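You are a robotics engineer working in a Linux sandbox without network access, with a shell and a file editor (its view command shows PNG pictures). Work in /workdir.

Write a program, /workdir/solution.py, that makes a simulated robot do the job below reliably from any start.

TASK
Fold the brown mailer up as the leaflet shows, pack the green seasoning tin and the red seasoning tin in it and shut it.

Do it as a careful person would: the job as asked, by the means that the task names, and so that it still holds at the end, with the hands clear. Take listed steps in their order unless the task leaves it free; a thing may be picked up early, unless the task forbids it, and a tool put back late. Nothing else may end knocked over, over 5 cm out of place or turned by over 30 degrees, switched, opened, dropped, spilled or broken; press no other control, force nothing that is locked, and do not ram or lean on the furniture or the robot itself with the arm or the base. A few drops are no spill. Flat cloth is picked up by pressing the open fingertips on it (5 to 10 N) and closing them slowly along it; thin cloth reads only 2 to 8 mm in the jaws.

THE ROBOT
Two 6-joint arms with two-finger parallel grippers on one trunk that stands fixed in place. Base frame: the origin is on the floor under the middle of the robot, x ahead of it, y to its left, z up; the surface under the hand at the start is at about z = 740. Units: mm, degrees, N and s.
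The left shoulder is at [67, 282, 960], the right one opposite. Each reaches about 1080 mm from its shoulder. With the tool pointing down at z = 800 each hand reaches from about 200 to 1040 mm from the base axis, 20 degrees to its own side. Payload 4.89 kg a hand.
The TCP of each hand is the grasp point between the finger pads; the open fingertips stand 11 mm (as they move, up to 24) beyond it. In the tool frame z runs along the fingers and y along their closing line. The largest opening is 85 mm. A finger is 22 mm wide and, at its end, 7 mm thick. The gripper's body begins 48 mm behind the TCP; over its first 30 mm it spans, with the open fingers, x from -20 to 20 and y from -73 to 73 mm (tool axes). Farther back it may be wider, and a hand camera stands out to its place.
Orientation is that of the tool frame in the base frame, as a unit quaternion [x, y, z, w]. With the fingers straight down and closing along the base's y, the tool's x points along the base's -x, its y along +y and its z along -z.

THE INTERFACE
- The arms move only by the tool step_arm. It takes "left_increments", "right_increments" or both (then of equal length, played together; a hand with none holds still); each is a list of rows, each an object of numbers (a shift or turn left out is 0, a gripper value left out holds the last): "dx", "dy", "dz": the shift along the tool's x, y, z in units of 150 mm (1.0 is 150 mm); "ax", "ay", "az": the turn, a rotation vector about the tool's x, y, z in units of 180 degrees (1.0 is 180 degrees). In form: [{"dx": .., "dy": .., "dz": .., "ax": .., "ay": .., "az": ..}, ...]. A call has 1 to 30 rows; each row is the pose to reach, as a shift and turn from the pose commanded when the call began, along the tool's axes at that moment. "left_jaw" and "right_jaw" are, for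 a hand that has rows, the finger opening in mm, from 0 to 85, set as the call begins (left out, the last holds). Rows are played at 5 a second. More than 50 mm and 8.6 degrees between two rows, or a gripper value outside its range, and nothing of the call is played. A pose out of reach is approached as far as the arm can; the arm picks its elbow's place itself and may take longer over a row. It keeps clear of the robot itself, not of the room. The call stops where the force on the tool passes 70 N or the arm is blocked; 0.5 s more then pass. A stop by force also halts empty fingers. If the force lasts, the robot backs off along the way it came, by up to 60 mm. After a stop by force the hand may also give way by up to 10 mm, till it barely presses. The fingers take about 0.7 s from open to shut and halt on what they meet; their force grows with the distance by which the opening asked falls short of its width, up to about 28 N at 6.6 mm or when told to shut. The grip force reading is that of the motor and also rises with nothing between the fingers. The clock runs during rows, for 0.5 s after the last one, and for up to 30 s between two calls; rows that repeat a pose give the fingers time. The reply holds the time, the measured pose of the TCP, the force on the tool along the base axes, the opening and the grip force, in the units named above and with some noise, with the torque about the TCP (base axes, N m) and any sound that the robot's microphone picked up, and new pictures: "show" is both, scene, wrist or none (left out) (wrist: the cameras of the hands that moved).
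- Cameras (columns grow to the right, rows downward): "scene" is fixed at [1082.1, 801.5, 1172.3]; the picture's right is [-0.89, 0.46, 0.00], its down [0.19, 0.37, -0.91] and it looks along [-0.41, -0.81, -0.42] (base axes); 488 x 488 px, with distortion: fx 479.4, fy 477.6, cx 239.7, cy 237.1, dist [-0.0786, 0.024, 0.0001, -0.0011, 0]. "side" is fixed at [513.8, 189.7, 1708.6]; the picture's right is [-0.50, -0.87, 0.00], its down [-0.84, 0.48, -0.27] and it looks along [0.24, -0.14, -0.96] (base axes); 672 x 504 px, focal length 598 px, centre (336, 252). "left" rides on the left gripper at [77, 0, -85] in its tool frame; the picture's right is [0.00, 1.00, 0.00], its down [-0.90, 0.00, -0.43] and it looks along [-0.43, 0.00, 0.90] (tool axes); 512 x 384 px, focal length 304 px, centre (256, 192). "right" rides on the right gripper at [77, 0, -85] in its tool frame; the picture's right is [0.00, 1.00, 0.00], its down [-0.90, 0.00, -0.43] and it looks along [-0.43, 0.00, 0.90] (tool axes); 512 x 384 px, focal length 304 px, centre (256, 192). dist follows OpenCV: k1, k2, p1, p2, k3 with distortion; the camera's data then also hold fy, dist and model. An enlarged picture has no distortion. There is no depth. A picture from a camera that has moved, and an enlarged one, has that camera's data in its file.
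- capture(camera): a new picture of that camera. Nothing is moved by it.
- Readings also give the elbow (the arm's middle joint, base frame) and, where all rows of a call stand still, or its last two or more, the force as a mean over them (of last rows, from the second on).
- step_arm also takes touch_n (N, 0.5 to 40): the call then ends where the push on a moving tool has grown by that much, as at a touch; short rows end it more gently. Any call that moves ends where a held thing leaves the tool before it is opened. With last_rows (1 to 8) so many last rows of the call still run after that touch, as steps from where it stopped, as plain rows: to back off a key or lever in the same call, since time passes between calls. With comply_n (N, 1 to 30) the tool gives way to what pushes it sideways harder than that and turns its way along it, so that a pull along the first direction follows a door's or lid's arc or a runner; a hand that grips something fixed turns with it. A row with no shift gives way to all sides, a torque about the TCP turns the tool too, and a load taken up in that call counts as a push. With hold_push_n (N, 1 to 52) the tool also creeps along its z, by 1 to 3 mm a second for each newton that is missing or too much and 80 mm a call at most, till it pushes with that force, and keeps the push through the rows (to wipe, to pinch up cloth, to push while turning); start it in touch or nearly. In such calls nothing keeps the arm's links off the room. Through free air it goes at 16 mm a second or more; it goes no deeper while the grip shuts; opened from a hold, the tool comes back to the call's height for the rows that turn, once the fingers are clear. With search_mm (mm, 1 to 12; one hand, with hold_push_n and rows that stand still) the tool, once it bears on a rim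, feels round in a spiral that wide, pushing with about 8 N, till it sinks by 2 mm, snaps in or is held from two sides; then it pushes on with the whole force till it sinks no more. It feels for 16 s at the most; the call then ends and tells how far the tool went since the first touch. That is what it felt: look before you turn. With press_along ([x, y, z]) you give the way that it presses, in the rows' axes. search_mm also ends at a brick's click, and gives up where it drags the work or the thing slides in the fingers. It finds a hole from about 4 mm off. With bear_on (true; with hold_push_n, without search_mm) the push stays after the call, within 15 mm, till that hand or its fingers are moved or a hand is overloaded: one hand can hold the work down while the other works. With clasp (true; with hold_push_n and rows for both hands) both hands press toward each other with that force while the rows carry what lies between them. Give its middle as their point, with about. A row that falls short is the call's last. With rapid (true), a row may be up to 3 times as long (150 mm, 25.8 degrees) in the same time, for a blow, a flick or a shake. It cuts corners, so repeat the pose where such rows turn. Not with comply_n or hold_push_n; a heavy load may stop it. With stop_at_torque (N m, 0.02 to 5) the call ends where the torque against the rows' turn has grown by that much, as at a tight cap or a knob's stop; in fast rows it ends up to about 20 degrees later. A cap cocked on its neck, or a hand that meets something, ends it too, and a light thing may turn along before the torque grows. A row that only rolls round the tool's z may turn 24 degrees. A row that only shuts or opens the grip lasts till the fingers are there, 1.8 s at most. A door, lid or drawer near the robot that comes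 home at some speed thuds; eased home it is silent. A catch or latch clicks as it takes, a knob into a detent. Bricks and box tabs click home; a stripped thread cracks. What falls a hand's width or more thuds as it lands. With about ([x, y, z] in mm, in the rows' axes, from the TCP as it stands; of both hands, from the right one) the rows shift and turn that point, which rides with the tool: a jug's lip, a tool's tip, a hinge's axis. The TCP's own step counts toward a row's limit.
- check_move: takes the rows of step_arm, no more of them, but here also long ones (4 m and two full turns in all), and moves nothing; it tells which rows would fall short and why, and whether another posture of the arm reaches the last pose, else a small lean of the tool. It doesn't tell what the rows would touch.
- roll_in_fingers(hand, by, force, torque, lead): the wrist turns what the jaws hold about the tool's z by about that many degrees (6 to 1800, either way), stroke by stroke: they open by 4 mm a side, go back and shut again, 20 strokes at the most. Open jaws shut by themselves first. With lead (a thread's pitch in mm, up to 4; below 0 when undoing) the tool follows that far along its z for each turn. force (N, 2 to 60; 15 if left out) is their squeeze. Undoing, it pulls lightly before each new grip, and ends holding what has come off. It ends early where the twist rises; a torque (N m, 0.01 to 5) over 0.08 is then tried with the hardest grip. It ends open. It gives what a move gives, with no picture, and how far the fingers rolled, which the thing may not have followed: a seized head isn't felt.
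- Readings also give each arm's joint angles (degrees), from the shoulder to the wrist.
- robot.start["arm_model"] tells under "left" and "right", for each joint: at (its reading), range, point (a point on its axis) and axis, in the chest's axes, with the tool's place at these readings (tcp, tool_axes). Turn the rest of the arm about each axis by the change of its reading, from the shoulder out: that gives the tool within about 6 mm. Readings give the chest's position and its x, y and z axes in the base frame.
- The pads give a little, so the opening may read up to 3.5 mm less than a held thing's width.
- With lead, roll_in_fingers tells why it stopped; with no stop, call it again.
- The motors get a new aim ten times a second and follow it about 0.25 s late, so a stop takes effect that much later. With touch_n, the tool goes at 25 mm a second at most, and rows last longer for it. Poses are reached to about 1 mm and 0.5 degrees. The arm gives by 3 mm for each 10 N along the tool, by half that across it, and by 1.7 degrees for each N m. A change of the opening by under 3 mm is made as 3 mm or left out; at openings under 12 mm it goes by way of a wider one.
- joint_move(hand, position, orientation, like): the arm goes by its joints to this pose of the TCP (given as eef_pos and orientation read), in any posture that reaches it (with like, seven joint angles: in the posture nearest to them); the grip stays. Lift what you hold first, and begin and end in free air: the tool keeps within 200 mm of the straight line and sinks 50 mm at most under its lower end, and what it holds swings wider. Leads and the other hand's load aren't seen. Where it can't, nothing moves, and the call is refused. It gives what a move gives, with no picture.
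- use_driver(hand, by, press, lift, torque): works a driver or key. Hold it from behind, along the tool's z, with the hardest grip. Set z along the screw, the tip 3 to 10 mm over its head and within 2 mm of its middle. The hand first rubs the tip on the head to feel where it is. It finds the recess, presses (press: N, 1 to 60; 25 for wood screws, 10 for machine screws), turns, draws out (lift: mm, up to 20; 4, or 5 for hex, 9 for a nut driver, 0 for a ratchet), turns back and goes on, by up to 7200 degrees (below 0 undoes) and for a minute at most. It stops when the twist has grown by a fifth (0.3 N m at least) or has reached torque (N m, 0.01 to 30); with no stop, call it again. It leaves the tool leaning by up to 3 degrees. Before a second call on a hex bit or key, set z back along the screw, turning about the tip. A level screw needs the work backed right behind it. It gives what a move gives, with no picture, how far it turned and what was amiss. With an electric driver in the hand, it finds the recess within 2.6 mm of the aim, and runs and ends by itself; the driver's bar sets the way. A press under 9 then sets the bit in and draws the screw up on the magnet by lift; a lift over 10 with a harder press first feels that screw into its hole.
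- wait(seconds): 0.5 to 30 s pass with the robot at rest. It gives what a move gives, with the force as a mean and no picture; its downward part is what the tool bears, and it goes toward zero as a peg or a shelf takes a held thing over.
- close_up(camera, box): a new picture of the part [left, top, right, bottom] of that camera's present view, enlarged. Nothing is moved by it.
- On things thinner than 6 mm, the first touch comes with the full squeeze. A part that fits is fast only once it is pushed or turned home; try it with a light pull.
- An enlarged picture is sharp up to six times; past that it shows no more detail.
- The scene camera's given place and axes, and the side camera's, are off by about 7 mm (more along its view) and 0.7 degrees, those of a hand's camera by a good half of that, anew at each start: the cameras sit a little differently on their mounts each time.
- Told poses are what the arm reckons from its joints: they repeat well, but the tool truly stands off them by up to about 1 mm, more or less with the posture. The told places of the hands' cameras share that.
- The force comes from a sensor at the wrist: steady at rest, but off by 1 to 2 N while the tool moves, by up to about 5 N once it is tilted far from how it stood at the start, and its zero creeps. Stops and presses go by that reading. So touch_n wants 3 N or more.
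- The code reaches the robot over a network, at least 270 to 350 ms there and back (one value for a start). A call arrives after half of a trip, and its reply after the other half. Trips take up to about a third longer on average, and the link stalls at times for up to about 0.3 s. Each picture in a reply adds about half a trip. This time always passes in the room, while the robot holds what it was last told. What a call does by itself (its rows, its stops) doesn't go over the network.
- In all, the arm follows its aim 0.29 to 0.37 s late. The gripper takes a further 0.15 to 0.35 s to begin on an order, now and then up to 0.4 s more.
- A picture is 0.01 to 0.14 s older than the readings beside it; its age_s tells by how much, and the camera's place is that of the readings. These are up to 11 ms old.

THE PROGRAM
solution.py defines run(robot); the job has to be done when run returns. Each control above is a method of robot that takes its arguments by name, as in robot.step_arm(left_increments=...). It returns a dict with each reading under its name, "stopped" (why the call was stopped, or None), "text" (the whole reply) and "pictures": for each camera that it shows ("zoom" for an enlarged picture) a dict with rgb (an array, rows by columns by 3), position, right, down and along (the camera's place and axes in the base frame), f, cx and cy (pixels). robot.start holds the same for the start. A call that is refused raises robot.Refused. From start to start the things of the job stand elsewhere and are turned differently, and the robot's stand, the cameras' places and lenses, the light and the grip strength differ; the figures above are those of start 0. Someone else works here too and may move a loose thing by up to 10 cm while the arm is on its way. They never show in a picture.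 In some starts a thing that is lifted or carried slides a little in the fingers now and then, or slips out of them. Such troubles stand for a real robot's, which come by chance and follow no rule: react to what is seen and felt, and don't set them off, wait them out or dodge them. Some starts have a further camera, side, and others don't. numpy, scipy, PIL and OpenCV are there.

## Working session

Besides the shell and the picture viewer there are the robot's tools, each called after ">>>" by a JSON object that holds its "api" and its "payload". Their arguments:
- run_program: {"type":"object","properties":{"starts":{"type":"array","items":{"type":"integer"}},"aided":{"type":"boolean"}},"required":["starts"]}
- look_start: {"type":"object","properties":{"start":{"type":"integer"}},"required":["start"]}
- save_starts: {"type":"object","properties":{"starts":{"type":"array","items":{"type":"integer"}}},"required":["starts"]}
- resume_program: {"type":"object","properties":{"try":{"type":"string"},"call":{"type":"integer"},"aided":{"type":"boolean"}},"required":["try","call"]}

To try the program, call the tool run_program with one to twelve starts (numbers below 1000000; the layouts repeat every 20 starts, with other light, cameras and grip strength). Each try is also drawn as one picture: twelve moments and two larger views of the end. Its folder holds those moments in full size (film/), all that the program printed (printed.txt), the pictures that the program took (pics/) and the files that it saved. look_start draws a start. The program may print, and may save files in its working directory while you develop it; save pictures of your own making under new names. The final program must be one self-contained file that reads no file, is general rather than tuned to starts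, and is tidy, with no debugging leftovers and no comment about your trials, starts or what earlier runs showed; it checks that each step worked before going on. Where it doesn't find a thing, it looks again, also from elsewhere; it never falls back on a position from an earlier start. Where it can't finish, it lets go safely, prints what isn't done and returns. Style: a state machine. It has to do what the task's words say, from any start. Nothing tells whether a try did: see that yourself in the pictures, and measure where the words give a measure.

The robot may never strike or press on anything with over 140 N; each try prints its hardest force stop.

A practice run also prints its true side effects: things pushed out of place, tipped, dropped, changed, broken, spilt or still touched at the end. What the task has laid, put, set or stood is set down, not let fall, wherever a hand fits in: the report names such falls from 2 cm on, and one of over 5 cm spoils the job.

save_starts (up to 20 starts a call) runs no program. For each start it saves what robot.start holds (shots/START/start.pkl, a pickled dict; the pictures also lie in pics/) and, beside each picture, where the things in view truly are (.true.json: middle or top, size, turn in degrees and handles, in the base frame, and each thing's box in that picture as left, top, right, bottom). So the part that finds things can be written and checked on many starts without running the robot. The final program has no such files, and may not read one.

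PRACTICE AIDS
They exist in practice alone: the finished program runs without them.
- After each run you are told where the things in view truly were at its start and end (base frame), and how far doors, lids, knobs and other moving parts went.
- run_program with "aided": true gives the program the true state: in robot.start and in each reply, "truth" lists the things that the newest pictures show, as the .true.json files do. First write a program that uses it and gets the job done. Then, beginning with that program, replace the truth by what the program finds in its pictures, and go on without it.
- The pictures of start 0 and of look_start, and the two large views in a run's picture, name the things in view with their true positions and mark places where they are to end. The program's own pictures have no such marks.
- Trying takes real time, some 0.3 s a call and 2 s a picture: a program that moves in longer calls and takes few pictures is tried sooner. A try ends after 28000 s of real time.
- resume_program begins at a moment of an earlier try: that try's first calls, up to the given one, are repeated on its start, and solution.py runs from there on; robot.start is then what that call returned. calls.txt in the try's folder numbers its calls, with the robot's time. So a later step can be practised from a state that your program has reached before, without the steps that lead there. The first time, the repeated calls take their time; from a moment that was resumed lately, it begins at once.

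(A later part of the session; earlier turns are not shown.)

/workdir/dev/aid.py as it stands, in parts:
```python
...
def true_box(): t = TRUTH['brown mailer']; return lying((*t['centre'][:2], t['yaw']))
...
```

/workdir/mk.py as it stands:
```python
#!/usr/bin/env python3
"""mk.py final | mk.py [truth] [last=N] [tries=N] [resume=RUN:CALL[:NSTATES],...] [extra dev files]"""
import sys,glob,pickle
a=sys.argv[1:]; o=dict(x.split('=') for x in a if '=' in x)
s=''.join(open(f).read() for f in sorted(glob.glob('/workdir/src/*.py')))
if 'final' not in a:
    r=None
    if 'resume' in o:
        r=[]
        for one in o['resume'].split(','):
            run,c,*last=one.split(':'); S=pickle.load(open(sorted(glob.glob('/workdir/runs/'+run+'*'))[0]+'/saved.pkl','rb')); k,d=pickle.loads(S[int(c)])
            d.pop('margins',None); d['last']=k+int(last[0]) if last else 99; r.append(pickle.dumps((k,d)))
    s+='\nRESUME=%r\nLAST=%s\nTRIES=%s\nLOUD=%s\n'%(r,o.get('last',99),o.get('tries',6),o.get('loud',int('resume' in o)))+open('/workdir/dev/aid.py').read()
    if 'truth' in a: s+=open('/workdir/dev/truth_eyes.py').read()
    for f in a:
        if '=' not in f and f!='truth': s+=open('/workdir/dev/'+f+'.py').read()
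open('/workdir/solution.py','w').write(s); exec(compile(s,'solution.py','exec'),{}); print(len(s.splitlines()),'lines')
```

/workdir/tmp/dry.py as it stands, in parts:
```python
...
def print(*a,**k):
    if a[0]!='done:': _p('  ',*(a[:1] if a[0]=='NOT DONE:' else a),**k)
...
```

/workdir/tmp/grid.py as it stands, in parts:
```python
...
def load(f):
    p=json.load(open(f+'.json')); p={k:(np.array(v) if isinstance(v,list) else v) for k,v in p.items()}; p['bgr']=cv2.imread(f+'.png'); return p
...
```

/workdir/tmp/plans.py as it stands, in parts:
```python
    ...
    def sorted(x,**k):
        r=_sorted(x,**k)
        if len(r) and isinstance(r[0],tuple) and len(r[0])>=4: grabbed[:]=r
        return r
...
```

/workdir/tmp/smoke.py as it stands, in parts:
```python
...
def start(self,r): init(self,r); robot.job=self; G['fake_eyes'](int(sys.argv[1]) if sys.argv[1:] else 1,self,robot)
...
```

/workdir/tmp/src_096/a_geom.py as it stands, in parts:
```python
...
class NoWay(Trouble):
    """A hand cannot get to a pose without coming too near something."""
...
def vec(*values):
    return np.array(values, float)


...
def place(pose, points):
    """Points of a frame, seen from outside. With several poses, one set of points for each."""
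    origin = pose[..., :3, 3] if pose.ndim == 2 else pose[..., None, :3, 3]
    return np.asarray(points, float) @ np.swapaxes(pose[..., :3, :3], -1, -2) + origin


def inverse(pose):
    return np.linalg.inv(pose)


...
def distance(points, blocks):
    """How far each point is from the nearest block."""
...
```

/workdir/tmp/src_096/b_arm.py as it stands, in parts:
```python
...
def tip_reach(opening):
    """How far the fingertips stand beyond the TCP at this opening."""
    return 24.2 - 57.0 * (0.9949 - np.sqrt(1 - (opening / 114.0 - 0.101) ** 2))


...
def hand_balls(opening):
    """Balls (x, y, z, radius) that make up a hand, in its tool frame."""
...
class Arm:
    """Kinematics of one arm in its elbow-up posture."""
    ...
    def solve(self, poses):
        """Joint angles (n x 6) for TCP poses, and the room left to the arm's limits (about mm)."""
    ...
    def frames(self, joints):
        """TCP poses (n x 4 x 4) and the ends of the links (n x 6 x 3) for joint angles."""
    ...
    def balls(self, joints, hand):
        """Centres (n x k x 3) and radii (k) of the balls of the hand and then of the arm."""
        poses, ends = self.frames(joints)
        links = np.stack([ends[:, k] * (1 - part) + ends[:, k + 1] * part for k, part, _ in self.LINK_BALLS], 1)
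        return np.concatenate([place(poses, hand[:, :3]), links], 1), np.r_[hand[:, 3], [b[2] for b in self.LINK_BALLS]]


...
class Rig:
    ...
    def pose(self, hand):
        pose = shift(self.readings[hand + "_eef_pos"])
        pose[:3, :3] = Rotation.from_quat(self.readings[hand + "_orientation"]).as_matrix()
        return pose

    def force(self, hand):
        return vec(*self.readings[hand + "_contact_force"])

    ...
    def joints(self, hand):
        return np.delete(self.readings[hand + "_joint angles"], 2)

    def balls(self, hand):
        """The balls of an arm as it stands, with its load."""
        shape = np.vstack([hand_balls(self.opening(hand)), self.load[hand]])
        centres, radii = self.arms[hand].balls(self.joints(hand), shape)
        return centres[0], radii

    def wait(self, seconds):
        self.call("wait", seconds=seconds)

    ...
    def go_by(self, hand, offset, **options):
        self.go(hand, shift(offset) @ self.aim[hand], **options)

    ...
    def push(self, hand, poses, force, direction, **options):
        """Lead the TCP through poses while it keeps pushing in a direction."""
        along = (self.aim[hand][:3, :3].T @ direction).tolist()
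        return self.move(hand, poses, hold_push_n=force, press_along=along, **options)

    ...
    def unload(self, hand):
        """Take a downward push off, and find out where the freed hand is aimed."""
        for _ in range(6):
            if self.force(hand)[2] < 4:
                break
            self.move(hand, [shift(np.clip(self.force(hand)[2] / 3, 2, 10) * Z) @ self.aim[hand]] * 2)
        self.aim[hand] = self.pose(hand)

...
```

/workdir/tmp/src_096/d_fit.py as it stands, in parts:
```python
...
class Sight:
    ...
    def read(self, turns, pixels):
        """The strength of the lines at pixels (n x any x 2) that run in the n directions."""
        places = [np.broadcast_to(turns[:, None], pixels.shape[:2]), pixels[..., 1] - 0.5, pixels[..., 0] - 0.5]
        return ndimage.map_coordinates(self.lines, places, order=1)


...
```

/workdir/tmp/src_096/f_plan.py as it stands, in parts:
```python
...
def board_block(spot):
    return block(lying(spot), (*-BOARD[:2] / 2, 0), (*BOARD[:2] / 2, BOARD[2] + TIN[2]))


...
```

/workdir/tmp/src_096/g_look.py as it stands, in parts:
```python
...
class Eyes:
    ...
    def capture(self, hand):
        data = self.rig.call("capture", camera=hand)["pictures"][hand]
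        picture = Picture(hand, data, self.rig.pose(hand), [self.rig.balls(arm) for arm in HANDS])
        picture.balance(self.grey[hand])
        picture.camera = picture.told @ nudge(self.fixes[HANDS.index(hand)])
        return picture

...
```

```bash
cd /workdir && cat src/f_plan.py
```

```text
# ---------------------------------------------------------------- where to work

def outline_of(folds, names=PANELS):
    """Points along the edges of the named panels."""
    points, poses = [], panel_poses(folds)
    for name in names:
        corners = np.c_[PANELS[name][3], np.zeros(len(PANELS[name][3]))]
        for a, b in zip(corners, np.roll(corners, 1, 0)):
            points += list(place(poses[name], np.linspace(a, b, int(np.linalg.norm(b - a) / 35) + 1, endpoint=False)))
    return np.array(points)[np.unique(np.round(np.array(points) / 14), axis=0, return_index=True)[1]]


BOARD_OUTLINE = np.array([(x, y, 5) for x in np.linspace(-60, 60, 5) for y in np.linspace(-95, 95, 7)])
BOARD_GRIPS = np.array([[shift(0, y, BOARD[2]) @ turn(Z, yaw) @ TIN_GRIP for yaw in (90, -90)] for y in (-50, 50)])


def board_block(spot):
    return block(lying(spot), (*-BOARD[:2] / 2, 0), (*BOARD[:2] / 2, BOARD[2] + TIN[2]))


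class Stage:
    """What a step needs: a hold, unbroken ways for the working hand, and the table under some points.

    `moving` is how costly it is to move the mailer just before this stage; with None it stays where it is.
    """

    def __init__(self, hold, ways, folds, moving, on_table=()):
        self.hold_name, self.hold, self.ways, self.moving = hold, HOLDS.get(hold), ways, moving
        self.work = np.concatenate(ways)
        self.held = np.array([self.hold.pose, self.hold.entry]) if hold else np.zeros((0, 4, 4))
        points = [(x, y) for x in (-93, 93) for y in (-54, 54)] + list(on_table)
        if hold:
            points.append(place(self.hold.pose, 20 * Z)[:2])
        self.on_table = np.c_[points, np.zeros(len(points))]
        shape = hand_balls(30)
        hands = place(np.concatenate([self.work, self.held]), shape[:, :3]).reshape(-1, 3)
        self.outline = outline_of(folds)
        radii = np.r_[np.resize(shape[:, 3], len(hands)), np.zeros(len(self.outline))]
        balls = np.c_[np.vstack([hands, self.outline]), radii]
        self.low = balls[balls[:, 2] - balls[:, 3] < 60]


def make_stages():
    walls = {"front": 90, "back": 90, "tuck": 20}
    half = {**walls, **{name: 90 for name in BOXED if name[1] == -1}}
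    boxed = {**BOXED, "tuck": 20}
    stroke = {name: [edge.at(0, 7, 6), edge.at(edge.angle)] for name, edge in EDGES.items()}
    ears, wing = [ear_way(1), ear_way(-1)], [wing_way(0)]
    roll = [SIDE_UP[0], SIDE_UP[-1]] + [ROLL[k][0] for k in (0, 3, 5, 7)] + [SQUEEZE @ shift(0, 0, -90)]
    side = [[before_lid(25), before_lid(74)], stroke["side"], roll]
    tuck = [on_tuck(0, 20) @ shift(0, 0, -50)] + [on_tuck(*step) for step in TUCK_OVER[1::2]]
    lid = [on_lid(*LID_DOWN[0]) @ shift(0, 0, -40), on_lid(*LID_DOWN[-1]), on_lid(*TUCK_IN[-2]), on_lid(*LID_HOME[-1])]
    tins = np.array([TIN_IN[0], tin_rest(SLOT), tin_rest(-SLOT)]) @ TIN_GRIP
    return {
        "crease front": Stage("floor", [stroke["front"]], {}, None, [(-35, -125)]),
        "crease tuck": Stage("lid", [stroke["tuck"]], {}, 2.0, [(-20, 286)]),
        "back": Stage("flap", [[UNDER_LID[1], UNDER_LID[4], LID_OVER[2], LID_OVER[7], LID_OVER[-1]],
                               [on_wall(1, 58, 45), on_wall(1, 110), on_wall(1, 156)]], {}, 2.0),
        "front": Stage("flap", [[UNDER_FRONT[1], UNDER_FRONT[-1], on_wall(-1, 72), on_wall(-1, 156),
                                 shift(60 * Z) @ on_wall(-1, 72, 12)]], walls, 2.5),
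        "first ears": Stage("inside", ears, walls, 2.5),
        "first side": Stage("inside", side, walls, 3.0, [(232, 0)]),
        "second ears": Stage("low wall", ears, half, 0.8),
        "second side": Stage("low wall", side, half, 0.8, [(232, 0)]),
        "second wing": Stage("low wall", wing, boxed, 0.8),
        "first wing": Stage("high wall", wing, boxed, 0.8),
        "tuck": Stage("high wall", [tuck], boxed, 1.0),
        "pack": Stage(None, [tins], boxed, 1.2),
        "shut": Stage("edge", [lid], boxed, None),
    }


STAGES = make_stages()


def travel(a, b):
    """The effort of sliding the mailer from each of the spots a to each of the spots b."""
    far = np.linalg.norm(a[:, None, :2] - b[None, :, :2], axis=2)
    turned = abs(wrap(a[:, None, 2] - b[None, :, 2]))
    return np.where(far + turned < 1, 0, 1 + far / 400 + turned / 60)


def circling(leg):
    """Card under two fingers only turns while it slides, so a leg that mostly turns goes in small loops."""
    length = np.linalg.norm(np.diff(leg[:, :2], axis=0), axis=1).sum()
    loops = int((abs(leg[-1, 2] - leg[0, 2]) / 0.25 - length) / 90 + 0.8)
    if loops < 1:
        return leg
    parts = np.linspace(0, 1, 10 * loops + len(leg))
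    spots = np.column_stack([np.interp(parts, np.linspace(0, 1, len(leg)), column) for column in leg.T])
    return spots + 14 * np.column_stack([sin(360 * loops * parts), cos(360 * loops * parts) - 1, 0 * parts])


class Planner:
    """Chooses where the board waits, and for each stage where the mailer lies and which hand works on which side."""

    def __init__(self, rig, table, leaflet):
        self.arms, self.table, self.blocks = rig.arms, table, room_blocks(table, leaflet)
        self.resting = {hand: rig.balls_at(hand, rig.resting[hand]) for hand in HANDS}
        self.random = np.random.default_rng(1)
        grid = np.mgrid[250:1000:25, -800:800:25].reshape(2, -1).T.astype(float)
        self.grid = grid[inland(table, np.c_[grid, np.full(len(grid), TABLE)]) > 55]
        far = np.max([np.linalg.norm(self.grid - arm.base[:2], axis=1) for arm in rig.arms.values()], axis=0)
        self.spots = np.array([(x, y, yaw) for x, y in self.grid[far < 950] for yaw in range(-180, 180, 15)])
        self.margins = {}

    def reach(self, hand, poses, blocks, opening=30.0):
        """The room that one arm has at poses (any shape x 4 x 4), with its joints and balls."""
        shape = hand_balls(opening)
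        joints, room = self.arms[hand].solve(poses)
        centres, radii = self.arms[hand].balls(joints, shape)
        links = slice(len(shape), None)
        room = np.min([room, (distance(centres, blocks) - radii).min(1),
                       (centres[:, links, 2] - radii[links]).min(1) - TABLE,
                       (distance(centres[:, :len(shape)], [TRUNK]) - shape[:, 3]).min(1),
                       apart(centres, radii, *self.resting[other(hand)])], axis=0)
        size = poses.shape[:-2]
        return room.reshape(size), joints.reshape(size + (6,)), centres.reshape(size + (-1, 3)), radii

    def margin(self, stage, hand, side, spots):
        """The least room (about mm) that a stage has with the mailer at each spot."""
        if len(spots) > 200:
            return np.concatenate([self.margin(stage, hand, side, half) for half in np.array_split(spots, 2)])
        boxes = lying(spots)
        margin = inland(self.table, place(boxes, stage.on_table * (side, 1, 1))).min(1) + 5
        for arm, pose in [(hand, pose) for pose in stage.work] + [(other(hand), pose) for pose in stage.held]:
            left = margin > 0
            margin[left] = np.minimum(margin[left], self.arms[arm].solve(boxes[left] @ sided(pose, side))[1])
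        left = margin > 0
        if not left.any():
            return margin
        boxes = boxes[left]
        room, joints, centres, radii = self.reach(hand, boxes[:, None] @ sided(stage.work, side), self.blocks)
        jumps = abs(np.diff(joints[..., 5], axis=1)) > 180
        jumps[:, np.cumsum([len(way) for way in stage.ways])[:-1] - 1] = False
        limits = [margin[left], room.min(1), np.where(jumps.any(1), -99, 99),
                  distance(place(boxes, stage.outline * (side, 1, 1)), self.blocks).min(1)]
        if stage.hold:
            room, _, holder, _ = self.reach(other(hand), boxes[:, None] @ sided(stage.held, side), self.blocks)
            fingers, rest = slice(0, -len(Arm.LINK_BALLS) - 2), slice(-len(Arm.LINK_BALLS) - 2, None)
            limits += [room.min(1), apart(centres[:, :, rest], radii[rest], holder[:, :1], radii).min(1),
                       apart(centres[:, :, fingers], radii[fingers], holder[:, :1, rest], radii[rest]).min(1)]
        margin[left] = np.min(limits, axis=0)
        return margin

    def off_board(self, stage, side, spots, board):
        """How far a stage keeps from the board."""
        if len(spots) > 200:
            return np.concatenate([self.off_board(stage, side, half, board) for half in np.array_split(spots, 2)])
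        points = place(lying(spots), stage.low[:, :3] * (side, 1, 1))
        return (distance(points, [board_block(board)]) - stage.low[:, 3]).min(1) - 10

    def off_tins(self, hand, spots, board):
        """The room that a hand has to take the tins off the board, with the open box at each spot."""
        room, _, centres, radii = self.reach(hand, lying(board) @ BOARD_GRIPS, self.blocks, 76)
        local = place(inverse(lying(spots)), centres.reshape(-1, 3))
        free = distance(local, [block(np.eye(4), (-95, -56, 0), (95, 92, 185))]).reshape(-1, *centres.shape[:3])
        return np.minimum((free - radii).min(3) - 10, room).max(2).min(1)

    def slide(self, outline, start, goal, blocks, margins=(22, 16, 10, 4)):
        """Spots, close together, that lead a thing over the table from start to goal; None if there is no way."""
        goal = vec(*goal[:2], start[2] + wrap(goal[2] - start[2]))

        def room(spots):
            poses = lying(spots)
            points = place(poses, outline)
            return np.min([distance(points, blocks).min(-1), points[..., 0].min(-1) - 100,
                           inland(self.table, poses[..., :3, 3]) - 45], axis=0)

        given, parts = room(np.array([start, goal])), np.linspace(0, 1, 13)[1:, None]
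        for margin in margins:
            ways = np.tile(np.linspace(start, goal, 4), (900, 1, 1))
            amounts = self.random.uniform(0, 1, (899, 1, 1)) * (190, 190, 0.4 * abs(goal[2] - start[2]) + 20)
            ways[1:, 1:3] += self.random.normal(0, 1, (899, 2, 3)) * amounts
            ways = ways[np.argsort(np.linalg.norm(np.diff(ways, axis=1) * (1, 1, 3), axis=2).sum(1))]
            for batch in np.array_split(ways, 30):
                dense = (batch[:, :-1, None] * (1 - parts) + batch[:, 1:, None] * parts).reshape(len(batch), -1, 3)
                off = np.linalg.norm((dense[:, :, None] - (start, goal)) * (1, 1, 3), axis=3)
                good = (room(dense) >= np.minimum(margin, (given - 1 + 0.04 * off).min(2))).all(1)
                if good.any():
                    return np.vstack([start, dense[good.argmax()]])
        return None

    def parkings(self, board):
        """Places for the board, far from the two arms' common ground, each with a hand that reaches the tins there."""
        spots = np.c_[self.grid, np.full(len(self.grid), board[2])]
        points = place(lying(spots), BOARD_OUTLINE)
        free = (inland(self.table, points).min(1) > 8) & (distance(points, self.blocks).min(1) > 25)
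        spots, found = spots[free], []
        for hand in HANDS:
            grips = np.concatenate([BOARD_GRIPS, [[BOARD_PRESS, HALF_TURN @ BOARD_PRESS]]])
            room = self.reach(hand, lying(spots)[:, None, None] @ grips, self.blocks, 76)[0].max(2).min(1)
            left = spots[room > 25]
            while len(left):
                found.append((left[np.linalg.norm(left[:, :2] - board[:2], axis=1).argmax()], hand))
                left = left[np.linalg.norm(left[:, :2] - found[-1][0][:2], axis=1) > 110]
        return [(spot, hand) for spot, hand in found if 150 < np.linalg.norm(spot[:2] - board[:2]) < 700]

    def sequence(self, margins, start, first):
        """The cheapest choice of a spot, a hand and a side for each stage, if this side is rolled first."""
        spots, cost, trail = self.spots, 1.5 * travel(start[None], self.spots)[0], []
        for name, margin in margins.items():
            sides = [first] if name.startswith("first") else [-first] if name.startswith("second") else SIDES
            roles = [(hand, side) for hand, side in margin if side in sides]
            choices = np.array([margin[role] for role in roles], float)
            best, before = choices.max(0), np.arange(len(spots))
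            if STAGES[name].moving:
                cheap, good = np.argsort(cost)[:80], np.flatnonzero(best > 3)
                total = cost[cheap, None] + STAGES[name].moving * travel(spots[cheap], spots[good])
                better = total.min(0) < cost[good]
                before[good[better]], cost[good[better]] = cheap[total.argmin(0)][better], total.min(0)[better]
            room = np.clip(best, 1, 40)
            cost = cost + np.where(best > 3, 3 * (1 - room / 40) ** 2 + 20 / room, np.inf)
            trail.append((name, roles, choices, before))
        stations, index = {}, cost.argmin()
        for name, roles, choices, before in reversed(trail):
            stations[name] = (spots[index], *roles[choices[:, index].argmax()], choices[:, index].max())
            index = before[index]
        return cost.min(), stations

    def beside(self, margins, parking, packer):
        """What is left of the stages' margins with the board at a parking spot, from where one hand packs."""
        left, close = {name: {} for name in STAGES}, np.linalg.norm(self.spots[:, :2] - parking[:2], axis=1) < 480
        for name, hand, side in itertools.product(STAGES, HANDS, SIDES):
            if name != "pack" or hand == packer:
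                margin = left[name][hand, side] = margins[name][hand, side].astype(np.float16)
                near = close & (margin > 3)
                margin[near] = np.minimum(margin[near], self.off_board(STAGES[name], side, self.spots[near], parking))
                if name == "pack":
                    margin[near] = np.minimum(margin[near], self.off_tins(hand, self.spots[near], parking))
        return left

    def rule_out(self, margin, spot, within):
        off = self.spots - spot
        margin[(np.linalg.norm(off[:, :2], axis=1) < 60) & (abs(wrap(off[:, 2])) < within)] = 0

    def plan(self, blank, board):
        """Returns the board's parking spot and, for each stage, (spot, working hand, side, margin).

        The box is to end clear of the board's way home, and is best packed where the tins come in over the table.
        """
        def passes(outline, start, goal, blocks):
            return self.slide(outline, start, goal, self.blocks + blocks, [26]) is not None

        def propose(parking, margins, first):
            cost, stations = self.sequence(margins, blank, first)
            if np.isfinite(cost):
                plans.append((cost + np.linalg.norm(parking[:2] - board[:2]) / 500, parking, stations, margins))

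        boxes, plans = lying(self.spots), []
        limits = {"shut": distance(place(boxes, outline_of(SHUT)), [board_block(board)]).min(1) - 5,
                  "pack": np.maximum(inland(self.table, place(boxes, [(-90, -165, 0), (90, -165, 0)])).min(1), 12)}
        margins = {name: {role: np.minimum(self.margin(stage, *role, self.spots), limits.get(name, np.inf))
                          for role in itertools.product(HANDS, SIDES)} for name, stage in STAGES.items()}
        for parking, packer in self.parkings(board):
            if passes(BOARD_OUTLINE, board, parking, panel_blocks(lying(blank), {})):
                left = self.beside(margins, parking, packer)
                for first in SIDES:
                    propose(parking, left, first)
        while plans:
            plans.sort(key=lambda entry: entry[0])
            _, parking, stations, self.margins = plans.pop(0)
            end = stations["shut"][0]
            if not passes(BOARD_OUTLINE, parking, board, [block(lying(end), (-95, -56, 0), (95, 56, 68))]):
                for margin in self.margins["shut"].values():
                    self.rule_out(margin, end, 50)
                propose(parking, self.margins, stations["first side"][2])
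            elif passes(outline_of({}), blank, stations["crease front"][0], [board_block(parking)]):
                return parking, stations
        raise Trouble("there is no place on the table where both hands can work on the mailer")

    def replan(self, stations, failed, here):
        """New stations for a stage that the arms did not manage at its station, and for the stages after it."""
        spot, hand, side, _ = stations[failed]
        self.rule_out(self.margins[failed][hand, side], spot, 20)
        names = list(STAGES)[list(STAGES).index(failed):]
        cost, new = self.sequence({name: self.margins[name] for name in names}, here, stations["first side"][2])
        return new if np.isfinite(cost) else {}
```

```bash
cd /workdir && cat > dev/e64.py <<'EOF'
def experiment(job, rig):
    hand = 'right'
    def T(l):
        B = true_box()
        print(l, 'F', rig.force(hand), 'tq', rig.readings[hand + '_ft_torque'], 'tcp', rig.pose(hand)[:3, 3], 'in box', place(inverse(B) @ rig.pose(hand), [(-11, s * 35, tip_reach(70)) for s in (-1, 1)]).round(1).tolist(), 'q', rig.joints(hand), 'room', rig.arms[hand].solve(rig.pose(hand))[1])
    T('start'); print('left', rig.pose('left')[:3, 3], rig.force('left'))
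    for _ in range(3):
        stop = rig.push(hand, [rig.aim[hand]] * 8, 32, -Z, bear_on=True)
        T('push'); print(stop, [l for l in rig.readings['text'].splitlines() if not l.startswith(('left_', 'right_', 'chest'))])
    rig.wait(1); T('wait')
    stop = rig.push(hand, [rig.aim[hand]] * 25, 32, -Z, bear_on=True)
    T('long push'); print(stop, [l for l in rig.readings['text'].splitlines() if not l.startswith(('left_', 'right_', 'chest'))])
    rig.robot.capture(camera='scene'); job.eyes.capture('left')
    rig.unload(hand); T('unloaded')
    rig.go_by(hand, 15 * Z); rig.wait(1); T('free')
EOF
./mk.py loud=1 boot e64
```

```text
2551 lines
```

>>> {"api": "resume_program", "payload": {"try": "097_start211", "call": 195, "aided": true}}

```text
start 211: the program ran to its end; ended at 678 s after 12 calls; force stops 0; side effects: tin board was pushed out of place; picture: runs/098_start211/film.png
truly, at the start (base frame, mm): brown mailer middle [760.0, 51.0, 741.0], turned -156.0 degrees; seasoning tin middle [537.0, -138.0, 756.0], turned -166.0 degrees; brown mailer inside top [762.0, 47.0, 743.0], turned -156.0 degrees; seasoning tin middle [562.0, -235.0, 756.0], turned -166.0 degrees; brown mailer right front ear middle [622.0, 83.0, 741.0], turned to -0.0 degrees (shut 90.0, open 0.0); prep board middle [550.0, -186.0, 743.0], turned -166.0 degrees; brown mailer front wall middle [726.0, 129.0, 741.0], turned to 0.0 degrees (shut 90.0, open 0.0); brown mailer right wall top middle [613.0, -13.0, 741.0], turned to 0.0 degrees (shut 90.0, open 0.0); brown mailer right outer wall middle [645.0, 1.0, 741.0], turned to -0.0 degrees (shut 90.0, open 0.0); brown mailer right inner wall middle [582.0, -26.0, 741.0], turned to 0.0 degrees (shut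 90.0, open 0.0); brown mailer right back ear middle [689.0, -72.0, 741.0], turned to 0.0 degrees (shut 90.0, open 0.0); brown mailer right lid wing middle [731.0, -147.0, 741.0], turned to 0.0 degrees (shut 90.0, open 0.0); brown mailer left front ear middle [831.0, 174.0, 741.0], turned to -0.0 degrees (shut 90.0, open 0.0); brown mailer back wall middle [794.0, -28.0, 741.0], turned to -0.0 degrees (shut 90.0, open 0.0); brown mailer left outer wall middle [875.0, 101.0, 741.0], turned to -0.0 degrees (shut 90.0, open 0.0)
truly, at the end (base frame, mm): brown mailer middle [722.0, 20.0, 742.0], turned -126.0 degrees; seasoning tin middle [471.0, -276.0, 756.0], turned -165.0 degrees; brown mailer inside top [725.0, 18.0, 743.0], turned -126.0 degrees; seasoning tin middle [498.0, -372.0, 756.0], turned -165.0 degrees; brown mailer right wall top middle [627.0, -108.0, 742.0], turned to 0.2 degrees (shut 90.0, open 0.0); brown mailer right inner wall middle [607.0, -136.0, 742.0], turned to -0.0 degrees (shut 90.0, open 0.0); brown mailer right outer wall middle [648.0, -80.0, 742.0], turned to -0.0 degrees (shut 90.0, open 0.0); brown mailer right back ear middle [708.0, -109.0, 770.0], turned to -13.1 degrees (shut 90.0, open 0.0); brown mailer right front ear middle [587.0, -22.0, 749.0], turned to 0.0 degrees (shut 90.0, open 0.0); brown mailer right lid wing middle [722.0, -110.0, 855.0], turned to 0.1 degrees (shut 90.0, open 0.0); brown mailer back wall middle [770.0, -15.0, 773.0], turned to 78.5 degrees (shut 90.0, open 0.0); brown mailer front wall middle [654.0, 70.0, 749.0], turned to 14.1 degrees (shut 90.0, open 0.0); brown mailer lid middle [784.0, -25.0, 855.0], turned to -0.0 degrees (shut 90.0, open 0.0); brown mailer tuck flap middle [789.0, -29.0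, 934.0], turned to 18.9 degrees (shut 90.0, open 0.0); prep board middle [484.0, -324.0, 743.0], turned -165.0 degrees; brown mailer left back ear middle [841.0, 73.0, 770.0], turned to -13.1 degrees (shut 90.0, open 0.0)
truly, parts that move: brown mailer right front ear turns from 90 (shut) to 0 (open) degrees: -0 at the start, -0 to -0 on the way, 0 at the end; brown mailer front wall turns from 90 (shut) to 0 (open) degrees: 0 at the start, 0 to 14.1 on the way, 14.1 at the end; brown mailer right wall top turns from 90 (shut) to 0 (open) degrees: 0 at the start, 0 to 0.6 on the way, 0.2 at the end; brown mailer right outer wall turns from 90 (shut) to 0 (open) degrees: -0 at the start, -0.1 to 0.2 on the way, -0 at the end; brown mailer right inner wall turns from 90 (shut) to 0 (open) degrees: 0 at the start, 0 to 0 on the way, -0 at the end; brown mailer right back ear turns from 90 (shut) to 0 (open) degrees: 0 at the start, -27.8 to 0.1 on the way, -13.1 at the end; brown mailer right lid wing turns from 90 (shut) to 0 (open) degrees: 0 at the start, 0 to 0.1 on the way, 0.1 at the end; brown mailer left front ear turns from 90 (shut) to 0 (open) degrees: -0 at the start, -0 to -0 on the way, 0 at the end
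34.6, 14.2]] q [  1.8  50.5 122.6 215.4  49.8 144.1] room [77.5]
stopped in row 5 (right hand): the arm was blocked (forearm on something outside); the commanded pose is now the measured one ['clock: 666.4', "right joints allow a turn about the tool's z of: [30.0, -320.0]", 'the right forearm leant on something, up to 66 N', 'hardest press of base, trunk or arm so far: 63 N', 'stops so far: 2', 'stopped in row 5 (right hand): the arm was blocked (forearm on something outside); the commanded pose is now the measured one']
  !! 6 stopped in row 5 (right hand): the arm was blocked (forearm on somethi
push F [ 2.7  0.8 -3. ] tq [0.24, -0.03, 0.24] tcp [ 621.9 -112.6  773.4] in box [[157.8, -36.9, 14.6], [158.4, 33.1, 15.6]] q [  1.7  50.4 123.1 216.1  49.8 144. ] room [77.5]
stopped in row 5 (right hand): the arm was blocked (forearm on something outside); the commanded pose is now the measured one ['clock: 668.9', "right joints allow a turn about the tool's z of: [30.0, -320.0]", 'the right forearm leant on something, up to 43 N', 'hardest press of base, trunk or arm so far: 63 N', 'stops so far: 3', 'stopped in row 5 (right hand): the arm was blocked (forearm on something outside); the commanded pose is now the measured one']
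wait F [ 2.6  0.5 -3. ] tq [0.26, -0.04, 0.25] tcp [ 621.8 -112.6  773.4] in box [[157.9, -37.0, 14.6], [158.5, 33.0, 15.6]] q [  1.7  50.4 123.1 216.1  49.8 144. ] room [77.4]
  !! 8 stopped in row 5 (right hand): the arm was blocked (forearm on somethi
long push F [ 2.6  0.3 -2.8] tq [0.25, -0.01, 0.27] tcp [ 619.4 -114.   772.3] in box [[161.0, -38.8, 13.3], [161.5, 31.2, 14.7]] q [  1.6  50.7 123.5 217.1  49.7 143.8] room [77.9]
stopped in row 5 (right hand): the arm was blocked (forearm on something outside); the commanded pose is now the measured one ['clock: 673.4', "right joints allow a turn about the tool's z of: [30.0, -320.0]", 'the right forearm leant on something, up to 58 N', 'hardest press of base, trunk or arm so far: 63 N', 'stops so far: 4', 'stopped in row 5 (right hand): the arm was blocked (forearm on something outside); the commanded pose is now the measured one']
unloaded F [ 2.6  0.3 -2.8] tq [0.25, -0.01, 0.27] tcp [ 619.4 -114.   772.3] in box [[161.0, -38.8, 13.3], [161.5, 31.2, 14.7]] q [  1.6  50.7 123.5 217.1  49.7 143.8] room [77.9]
free F [ 1.7  1.3 -3. ] tq [0.19, -0.11, 0.12] tcp [ 619.7 -114.2  786.8] in box [[160.9, -38.4, 27.8], [161.5, 31.5, 29.2]] q [  1.5  48.4 124.1 215.4  49.6 143.8] room [78.]
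```

```bash
cd /workdir && ./mk.py final && head -c 2500 runs/098_start211/printed.txt; ls runs/098_start211/ runs/098_start211/pics runs/098_start211/film; cat > tmp/u8.py <<'EOF'
import pickle,glob
exec(''.join(open(f).read() for f in sorted(glob.glob('/workdir/src/*.py'))))
np.set_printoptions(precision=1,suppress=True,linewidth=150)
st=pickle.load(open('/workdir/shots/11/start.pkl','rb'))
arm=Arm(st,'right')
q=np.array([1.7,50.4,123.1,216.1,49.8,144.])
P,ends=arm.frames(q); print(P[0],ends[0])
c,r=arm.balls(q,hand_balls(70))
b=board_block(vec(484,-324,-165))
for ci,ri in zip(c[0],r): print(ci,ri,'table %.1f'%(ci[2]-ri-740),'board %.1f'%(distance(ci[None],[b])[0]-ri))
EOF
python3 tmp/u8.py
```

```text
2413 lines
start F [ 2.3  0.2 -1.3] tq [0.21, -0.01, 0.24] tcp [ 627.3 -110.4  760.6] in box [[153.1, -34.1, 2.2], [153.7, 35.9, 2.1]] q [  2.   51.9 121.5 214.9  50.1 144.2] room [76.8]
left [ 684.7   87.6 1109.8] [1.  0.1 0.6]
  !! 4 stopped in row 4 (right hand): the arm was blocked (forearm on somethi
push F [ 2.3  0.2 -2.7] tq [0.25, -0.04, 0.23] tcp [ 625.7 -110.9  771.3] in box [[154.4, -35.1, 12.9], [154.9, 34.9, 13.0]] q [  1.9  50.4 122.2 214.6  49.9 144.2] room [77.2]
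stopped in row 4 (right hand): the arm was blocked (forearm on something outside); the commanded pose is now the measured one ['clock: 663.9', "right joints allow a turn about the tool's z of: [30.0, -320.0]", 'the right forearm leant on something, up to 70 N', 'hardest press of base, trunk or arm so far: 63 N', 'stops so far: 1', 'stopped in row 4 (right hand): the arm was blocked (forearm on something outside); the commanded pose is now the measured one']
  !! 5 stopped in row 5 (right hand): the arm was blocked (forearm on somethi
push F [ 2.   0.3 -2.5] tq [0.23, -0.05, 0.21] tcp [ 624.5 -111.8  772.2] in box [[155.8, -35.4, 13.5], [156.3, 34.6, 14.2]] q [  1.8  50.5 122.6 215.4  49.8 144.1] room [77.5]
stopped in row 5 (right hand): the arm was blocked (forearm on something outside); the commanded pose is now the measured one ['clock: 666.4', "right joints allow a turn about the tool's z of: [30.0, -320.0]", 'the right forearm leant on something, up to 66 N', 'hardest press of base, trunk or arm so far: 63 N', 'stops so far: 2', 'stopped in row 5 (right hand): the arm was blocked (forearm on something outside); the commanded pose is now the measured one']
  !! 6 stopped in row 5 (right hand): the arm was blocked (forearm on somethi
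push F [ 2.7  0.8 -3. ] tq [0.24, -0.03, 0.24] tcp [ 621.9 -112.6  773.4] in box [[157.8, -36.9, 14.6], [158.4, 33.1, 15.6]] q [  1.7  50.4 123.1 216.1  49.8 144. ] room [77.5]
stopped in row 5 (right hand): the arm was blocked (forearm on something outside); the commanded pose is now the measured one ['clock: 668.9', "right joints allow a turn about the tool's z of: [30.0, -320.0]", 'the right forearm leant on something, up to 43 N', 'hardest press of base, trunk or arm so far: 63 N', 'stops so far: 3', 'stopped in row 5 (right hand): the arm was blocked (forearm on something outside); the commanded pose is now the measured one']
wait F [ 2.6  0.5 -3. ] tq [0.26, -0.04, 0.25] tcp [ 621.8 -112.6  773.4] in box [[157.9, -37.0, 14.6], [158.5, 33.0, 15.6]] q [  1runs/098_start211/:
calls.txt
film
film.png
log.pkl
notes.txt
pics
printed.txt
solution.py

runs/098_start211/film:
00_0s.png
01_33s.png
02_97s.png
03_123s.png
04_158s.png
05_199s.png
06_252s.png
07_315s.png
08_396s.png
09_475s.png
10_600s.png
11_678s.png

runs/098_start211/pics:
236_side.json
236_side.png
237_left.json
237_left.png
238_right.json
238_right.png
245_scene.json
245_scene.png
246_left.json
246_left.png
[[   0.3    0.8    0.5  621.7]
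 [   0.5   -0.6    0.7 -113. ]
 [   0.8    0.    -0.6  773.2]
 [   0.     0.     0.     1. ]] [[  54.6 -239.2  960.1]
 [ 382.  -229.5 1231. ]
 [ 387.3 -410.3 1231. ]
 [ 431.7 -409.   841.6]
 [ 427.7 -275.   841.6]
 [ 501.3 -272.8  909.3]]
[593.1 -86.2 769.6] 12.0 table 17.6 board 138.9
[ 655.8 -132.6  770.7] 12.0 table 18.7 board 150.1
[581.2 -97.  780.3] 13.0 table 27.3 board 123.5
[ 648.7 -146.9  781.4] 13.0 table 28.4 board 136.7
[ 559.5 -102.6  791.9] 15.0 table 36.9 board 109.6
[ 649.6 -169.1  793.4] 15.0 table 38.4 board 128.3
[ 581.1 -127.8  797.4] 20.0 table 37.4 board 94.1
[ 618.9 -155.7  798. ] 20.0 table 38.0 board 103.0
[ 546.8 -119.3  806.2] 18.0 table 48.2 board 91.8
[ 636.9 -185.9  807.7] 18.0 table 49.7 board 112.6
[ 572.  -152.4  814.6] 28.0 table 46.6 board 69.9
[ 597.8 -171.4  815. ] 28.0 table 47.0 board 77.0
[ 551.4 -190.8  795.7] 24.0 table 31.7 board 28.6
[ 567.5 -202.7  795.9] 24.0 table 31.9 board 36.6
[ 591.9 -133.8  893.2] 25.0 table 128.2 board 144.9
[ 608.  -145.6  893.5] 25.0 table 128.5 board 147.5
[ 584.9 -160.5  876.9] 16.0 table 120.9 board 126.3
[ 562.  -192.3  840.7] 45.0 table 55.7 board 46.2
[ 539.6 -222.   866. ] 45.0 table 81.0 board 58.0
[ 519.7 -248.4  888.5] 45.0 table 103.5 board 78.5
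[  54.6 -239.2  960.1] 70.0 table 150.1 board 328.0
[ 136.5 -236.7 1027.8] 57.0 table 230.8 board 316.4
[ 218.3 -234.3 1095.6] 57.0 table 298.6 board 321.1
[ 283.8 -232.4 1149.7] 57.0 table 352.7 board 345.6
[ 346.  -230.5 1201.2] 80.0 table 381.2 board 360.1
[ 383.2 -271.  1231. ] 74.0 table 417.0 board 392.6
[ 387.3 -410.3 1231. ] 62.0 table 429.0 board 407.3
[ 398.4 -410.  1133.6] 55.0 table 338.6 board 316.4
[ 409.5 -409.6 1036.3] 55.0 table 241.3 board 218.4
[ 420.6 -409.3  938.9] 50.0 table 148.9 board 125.5
[ 431.7 -409.   841.6] 60.0 table 41.6 board 17.6
[ 427.7 -275.   841.6] 60.0 table 41.6 board 16.6
[ 501.3 -272.8  909.3] 60.0 table 109.3 board 84.3
```

View /workdir/runs/098_start211/film.png

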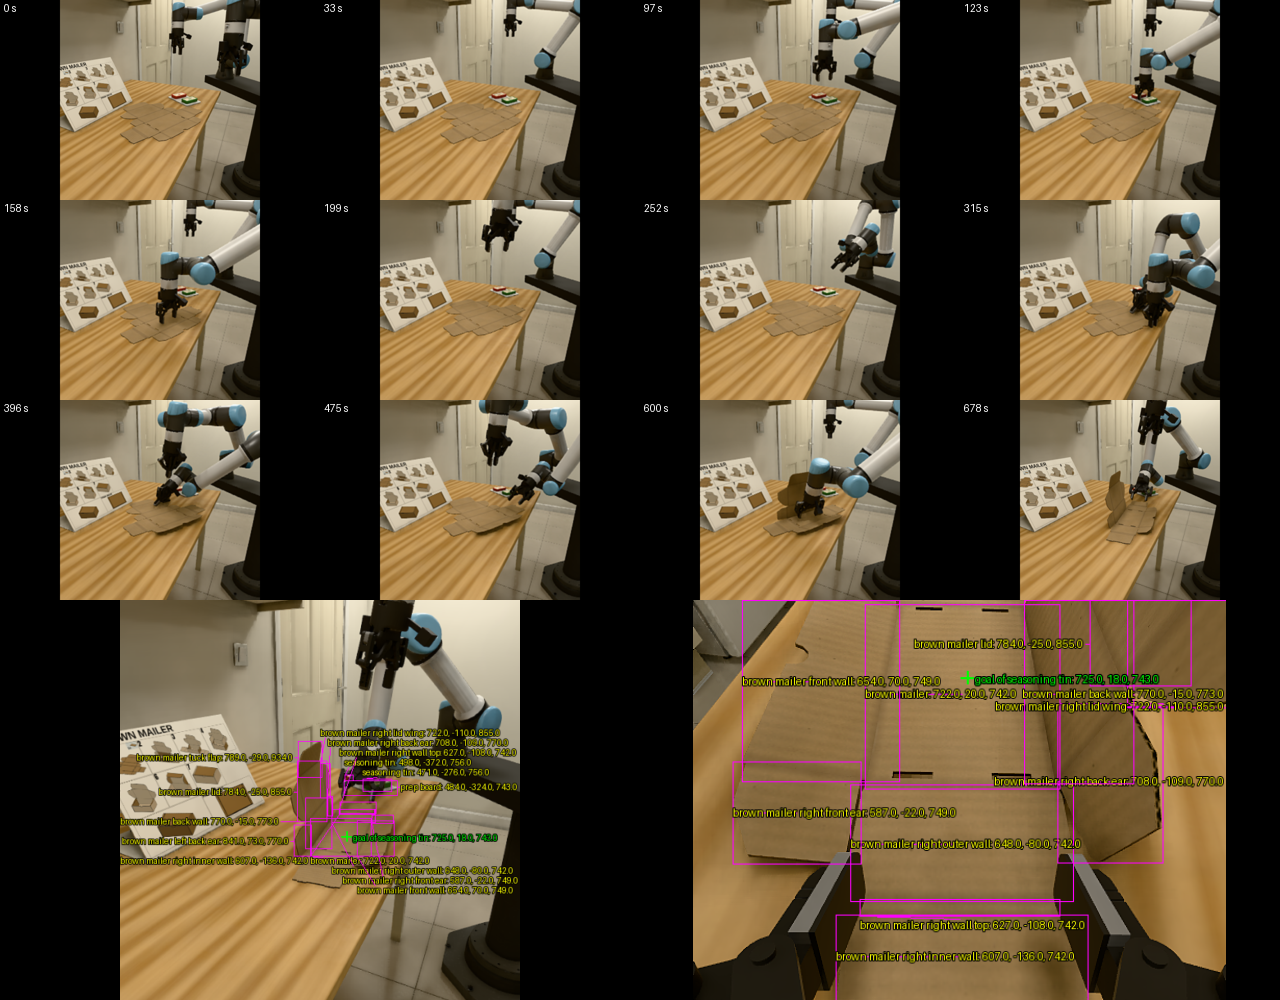

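```bash
cd /workdir
ls runs/097_start223/pics | grep png | tail -24 | tr '\n' ' '; tail -60 runs/097_start223/calls.txt | tr '\n' ';'; python3 - <<'EOF'
import glob
from PIL import Image,ImageDraw
fs=sorted(glob.glob('/workdir/runs/097_start223/pics/*.png'),key=lambda f:int(f.split('/')[-1].split('_')[0]))[-20:-8]
im=Image.new('RGB',(1600,900))
for k,f in enumerate(fs):
    i=Image.open(f).resize((400,300)); ImageDraw.Draw(i).text((4,4),f.split('/')[-1],fill='yellow'); im.paste(i,(k%4*400,k//4*300))
im.save('/workdir/tmp/m.png')
EOF
```

```text
655_left.png 664_left.png 665_left.png 673_left.png 674_left.png 682_left.png 686_left.png 718_left.png 720_left.png 726_right.png 733_left.png 743_left.png 745_left.png 747_left.png 749_left.png 751_left.png 753_left.png 755_left.png 757_left.png 759_left.png 761_left.png 763_left.png 765_left.png 767_left.png 647 2244.5 s step_arm;648 2245.9 s step_arm;649 2248.1 s step_arm;650 2249.6 s step_arm;651 2251.2 s step_arm;652 2258.7 s step_arm;653 2261.5 s step_arm;654 2262.9 s step_arm;655 2266.3 s step_arm;656 2268.7 s step_arm;657 2269.0 s capture;658 2278.2 s step_arm;659 2278.5 s capture;660 2288.9 s step_arm;661 2290.4 s step_arm;662 2297.6 s step_arm;663 2301.0 s step_arm;664 2302.4 s step_arm;665 2302.8 s capture;666 2311.9 s step_arm;667 2318.5 s step_arm;668 2319.9 s step_arm;669 2327.2 s step_arm;670 2330.5 s step_arm;671 2331.9 s step_arm;672 2332.3 s capture;673 2338.9 s step_arm;674 2341.7 s step_arm;675 2349.6 s step_arm;676 2356.6 s step_arm;677 2358.3 s step_arm;678 2359.7 s step_arm;679 2361.1 s step_arm;680 2365.1 s step_arm;681 2365.6 s capture;682 2370.6 s step_arm;683 2371.0 s capture;684 2376.0 s step_arm;685 2376.4 s capture;686 2381.3 s step_arm;687 2381.7 s capture;688 2385.7 s step_arm;689 2386.1 s capture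;690 2391.1 s step_arm;691 2391.5 s capture;692 2395.6 s step_arm;693 2396.0 s capture;694 2401.2 s step_arm;695 2401.6 s capture;696 2405.6 s step_arm;697 2406.0 s capture;698 2411.0 s step_arm;699 2411.3 s capture;700 2415.3 s step_arm;701 2415.6 s capture;702 2420.7 s step_arm;703 2421.1 s capture;704 2425.1 s step_arm;705 2425.4 s capture;706 2431.5 s step_arm;
```

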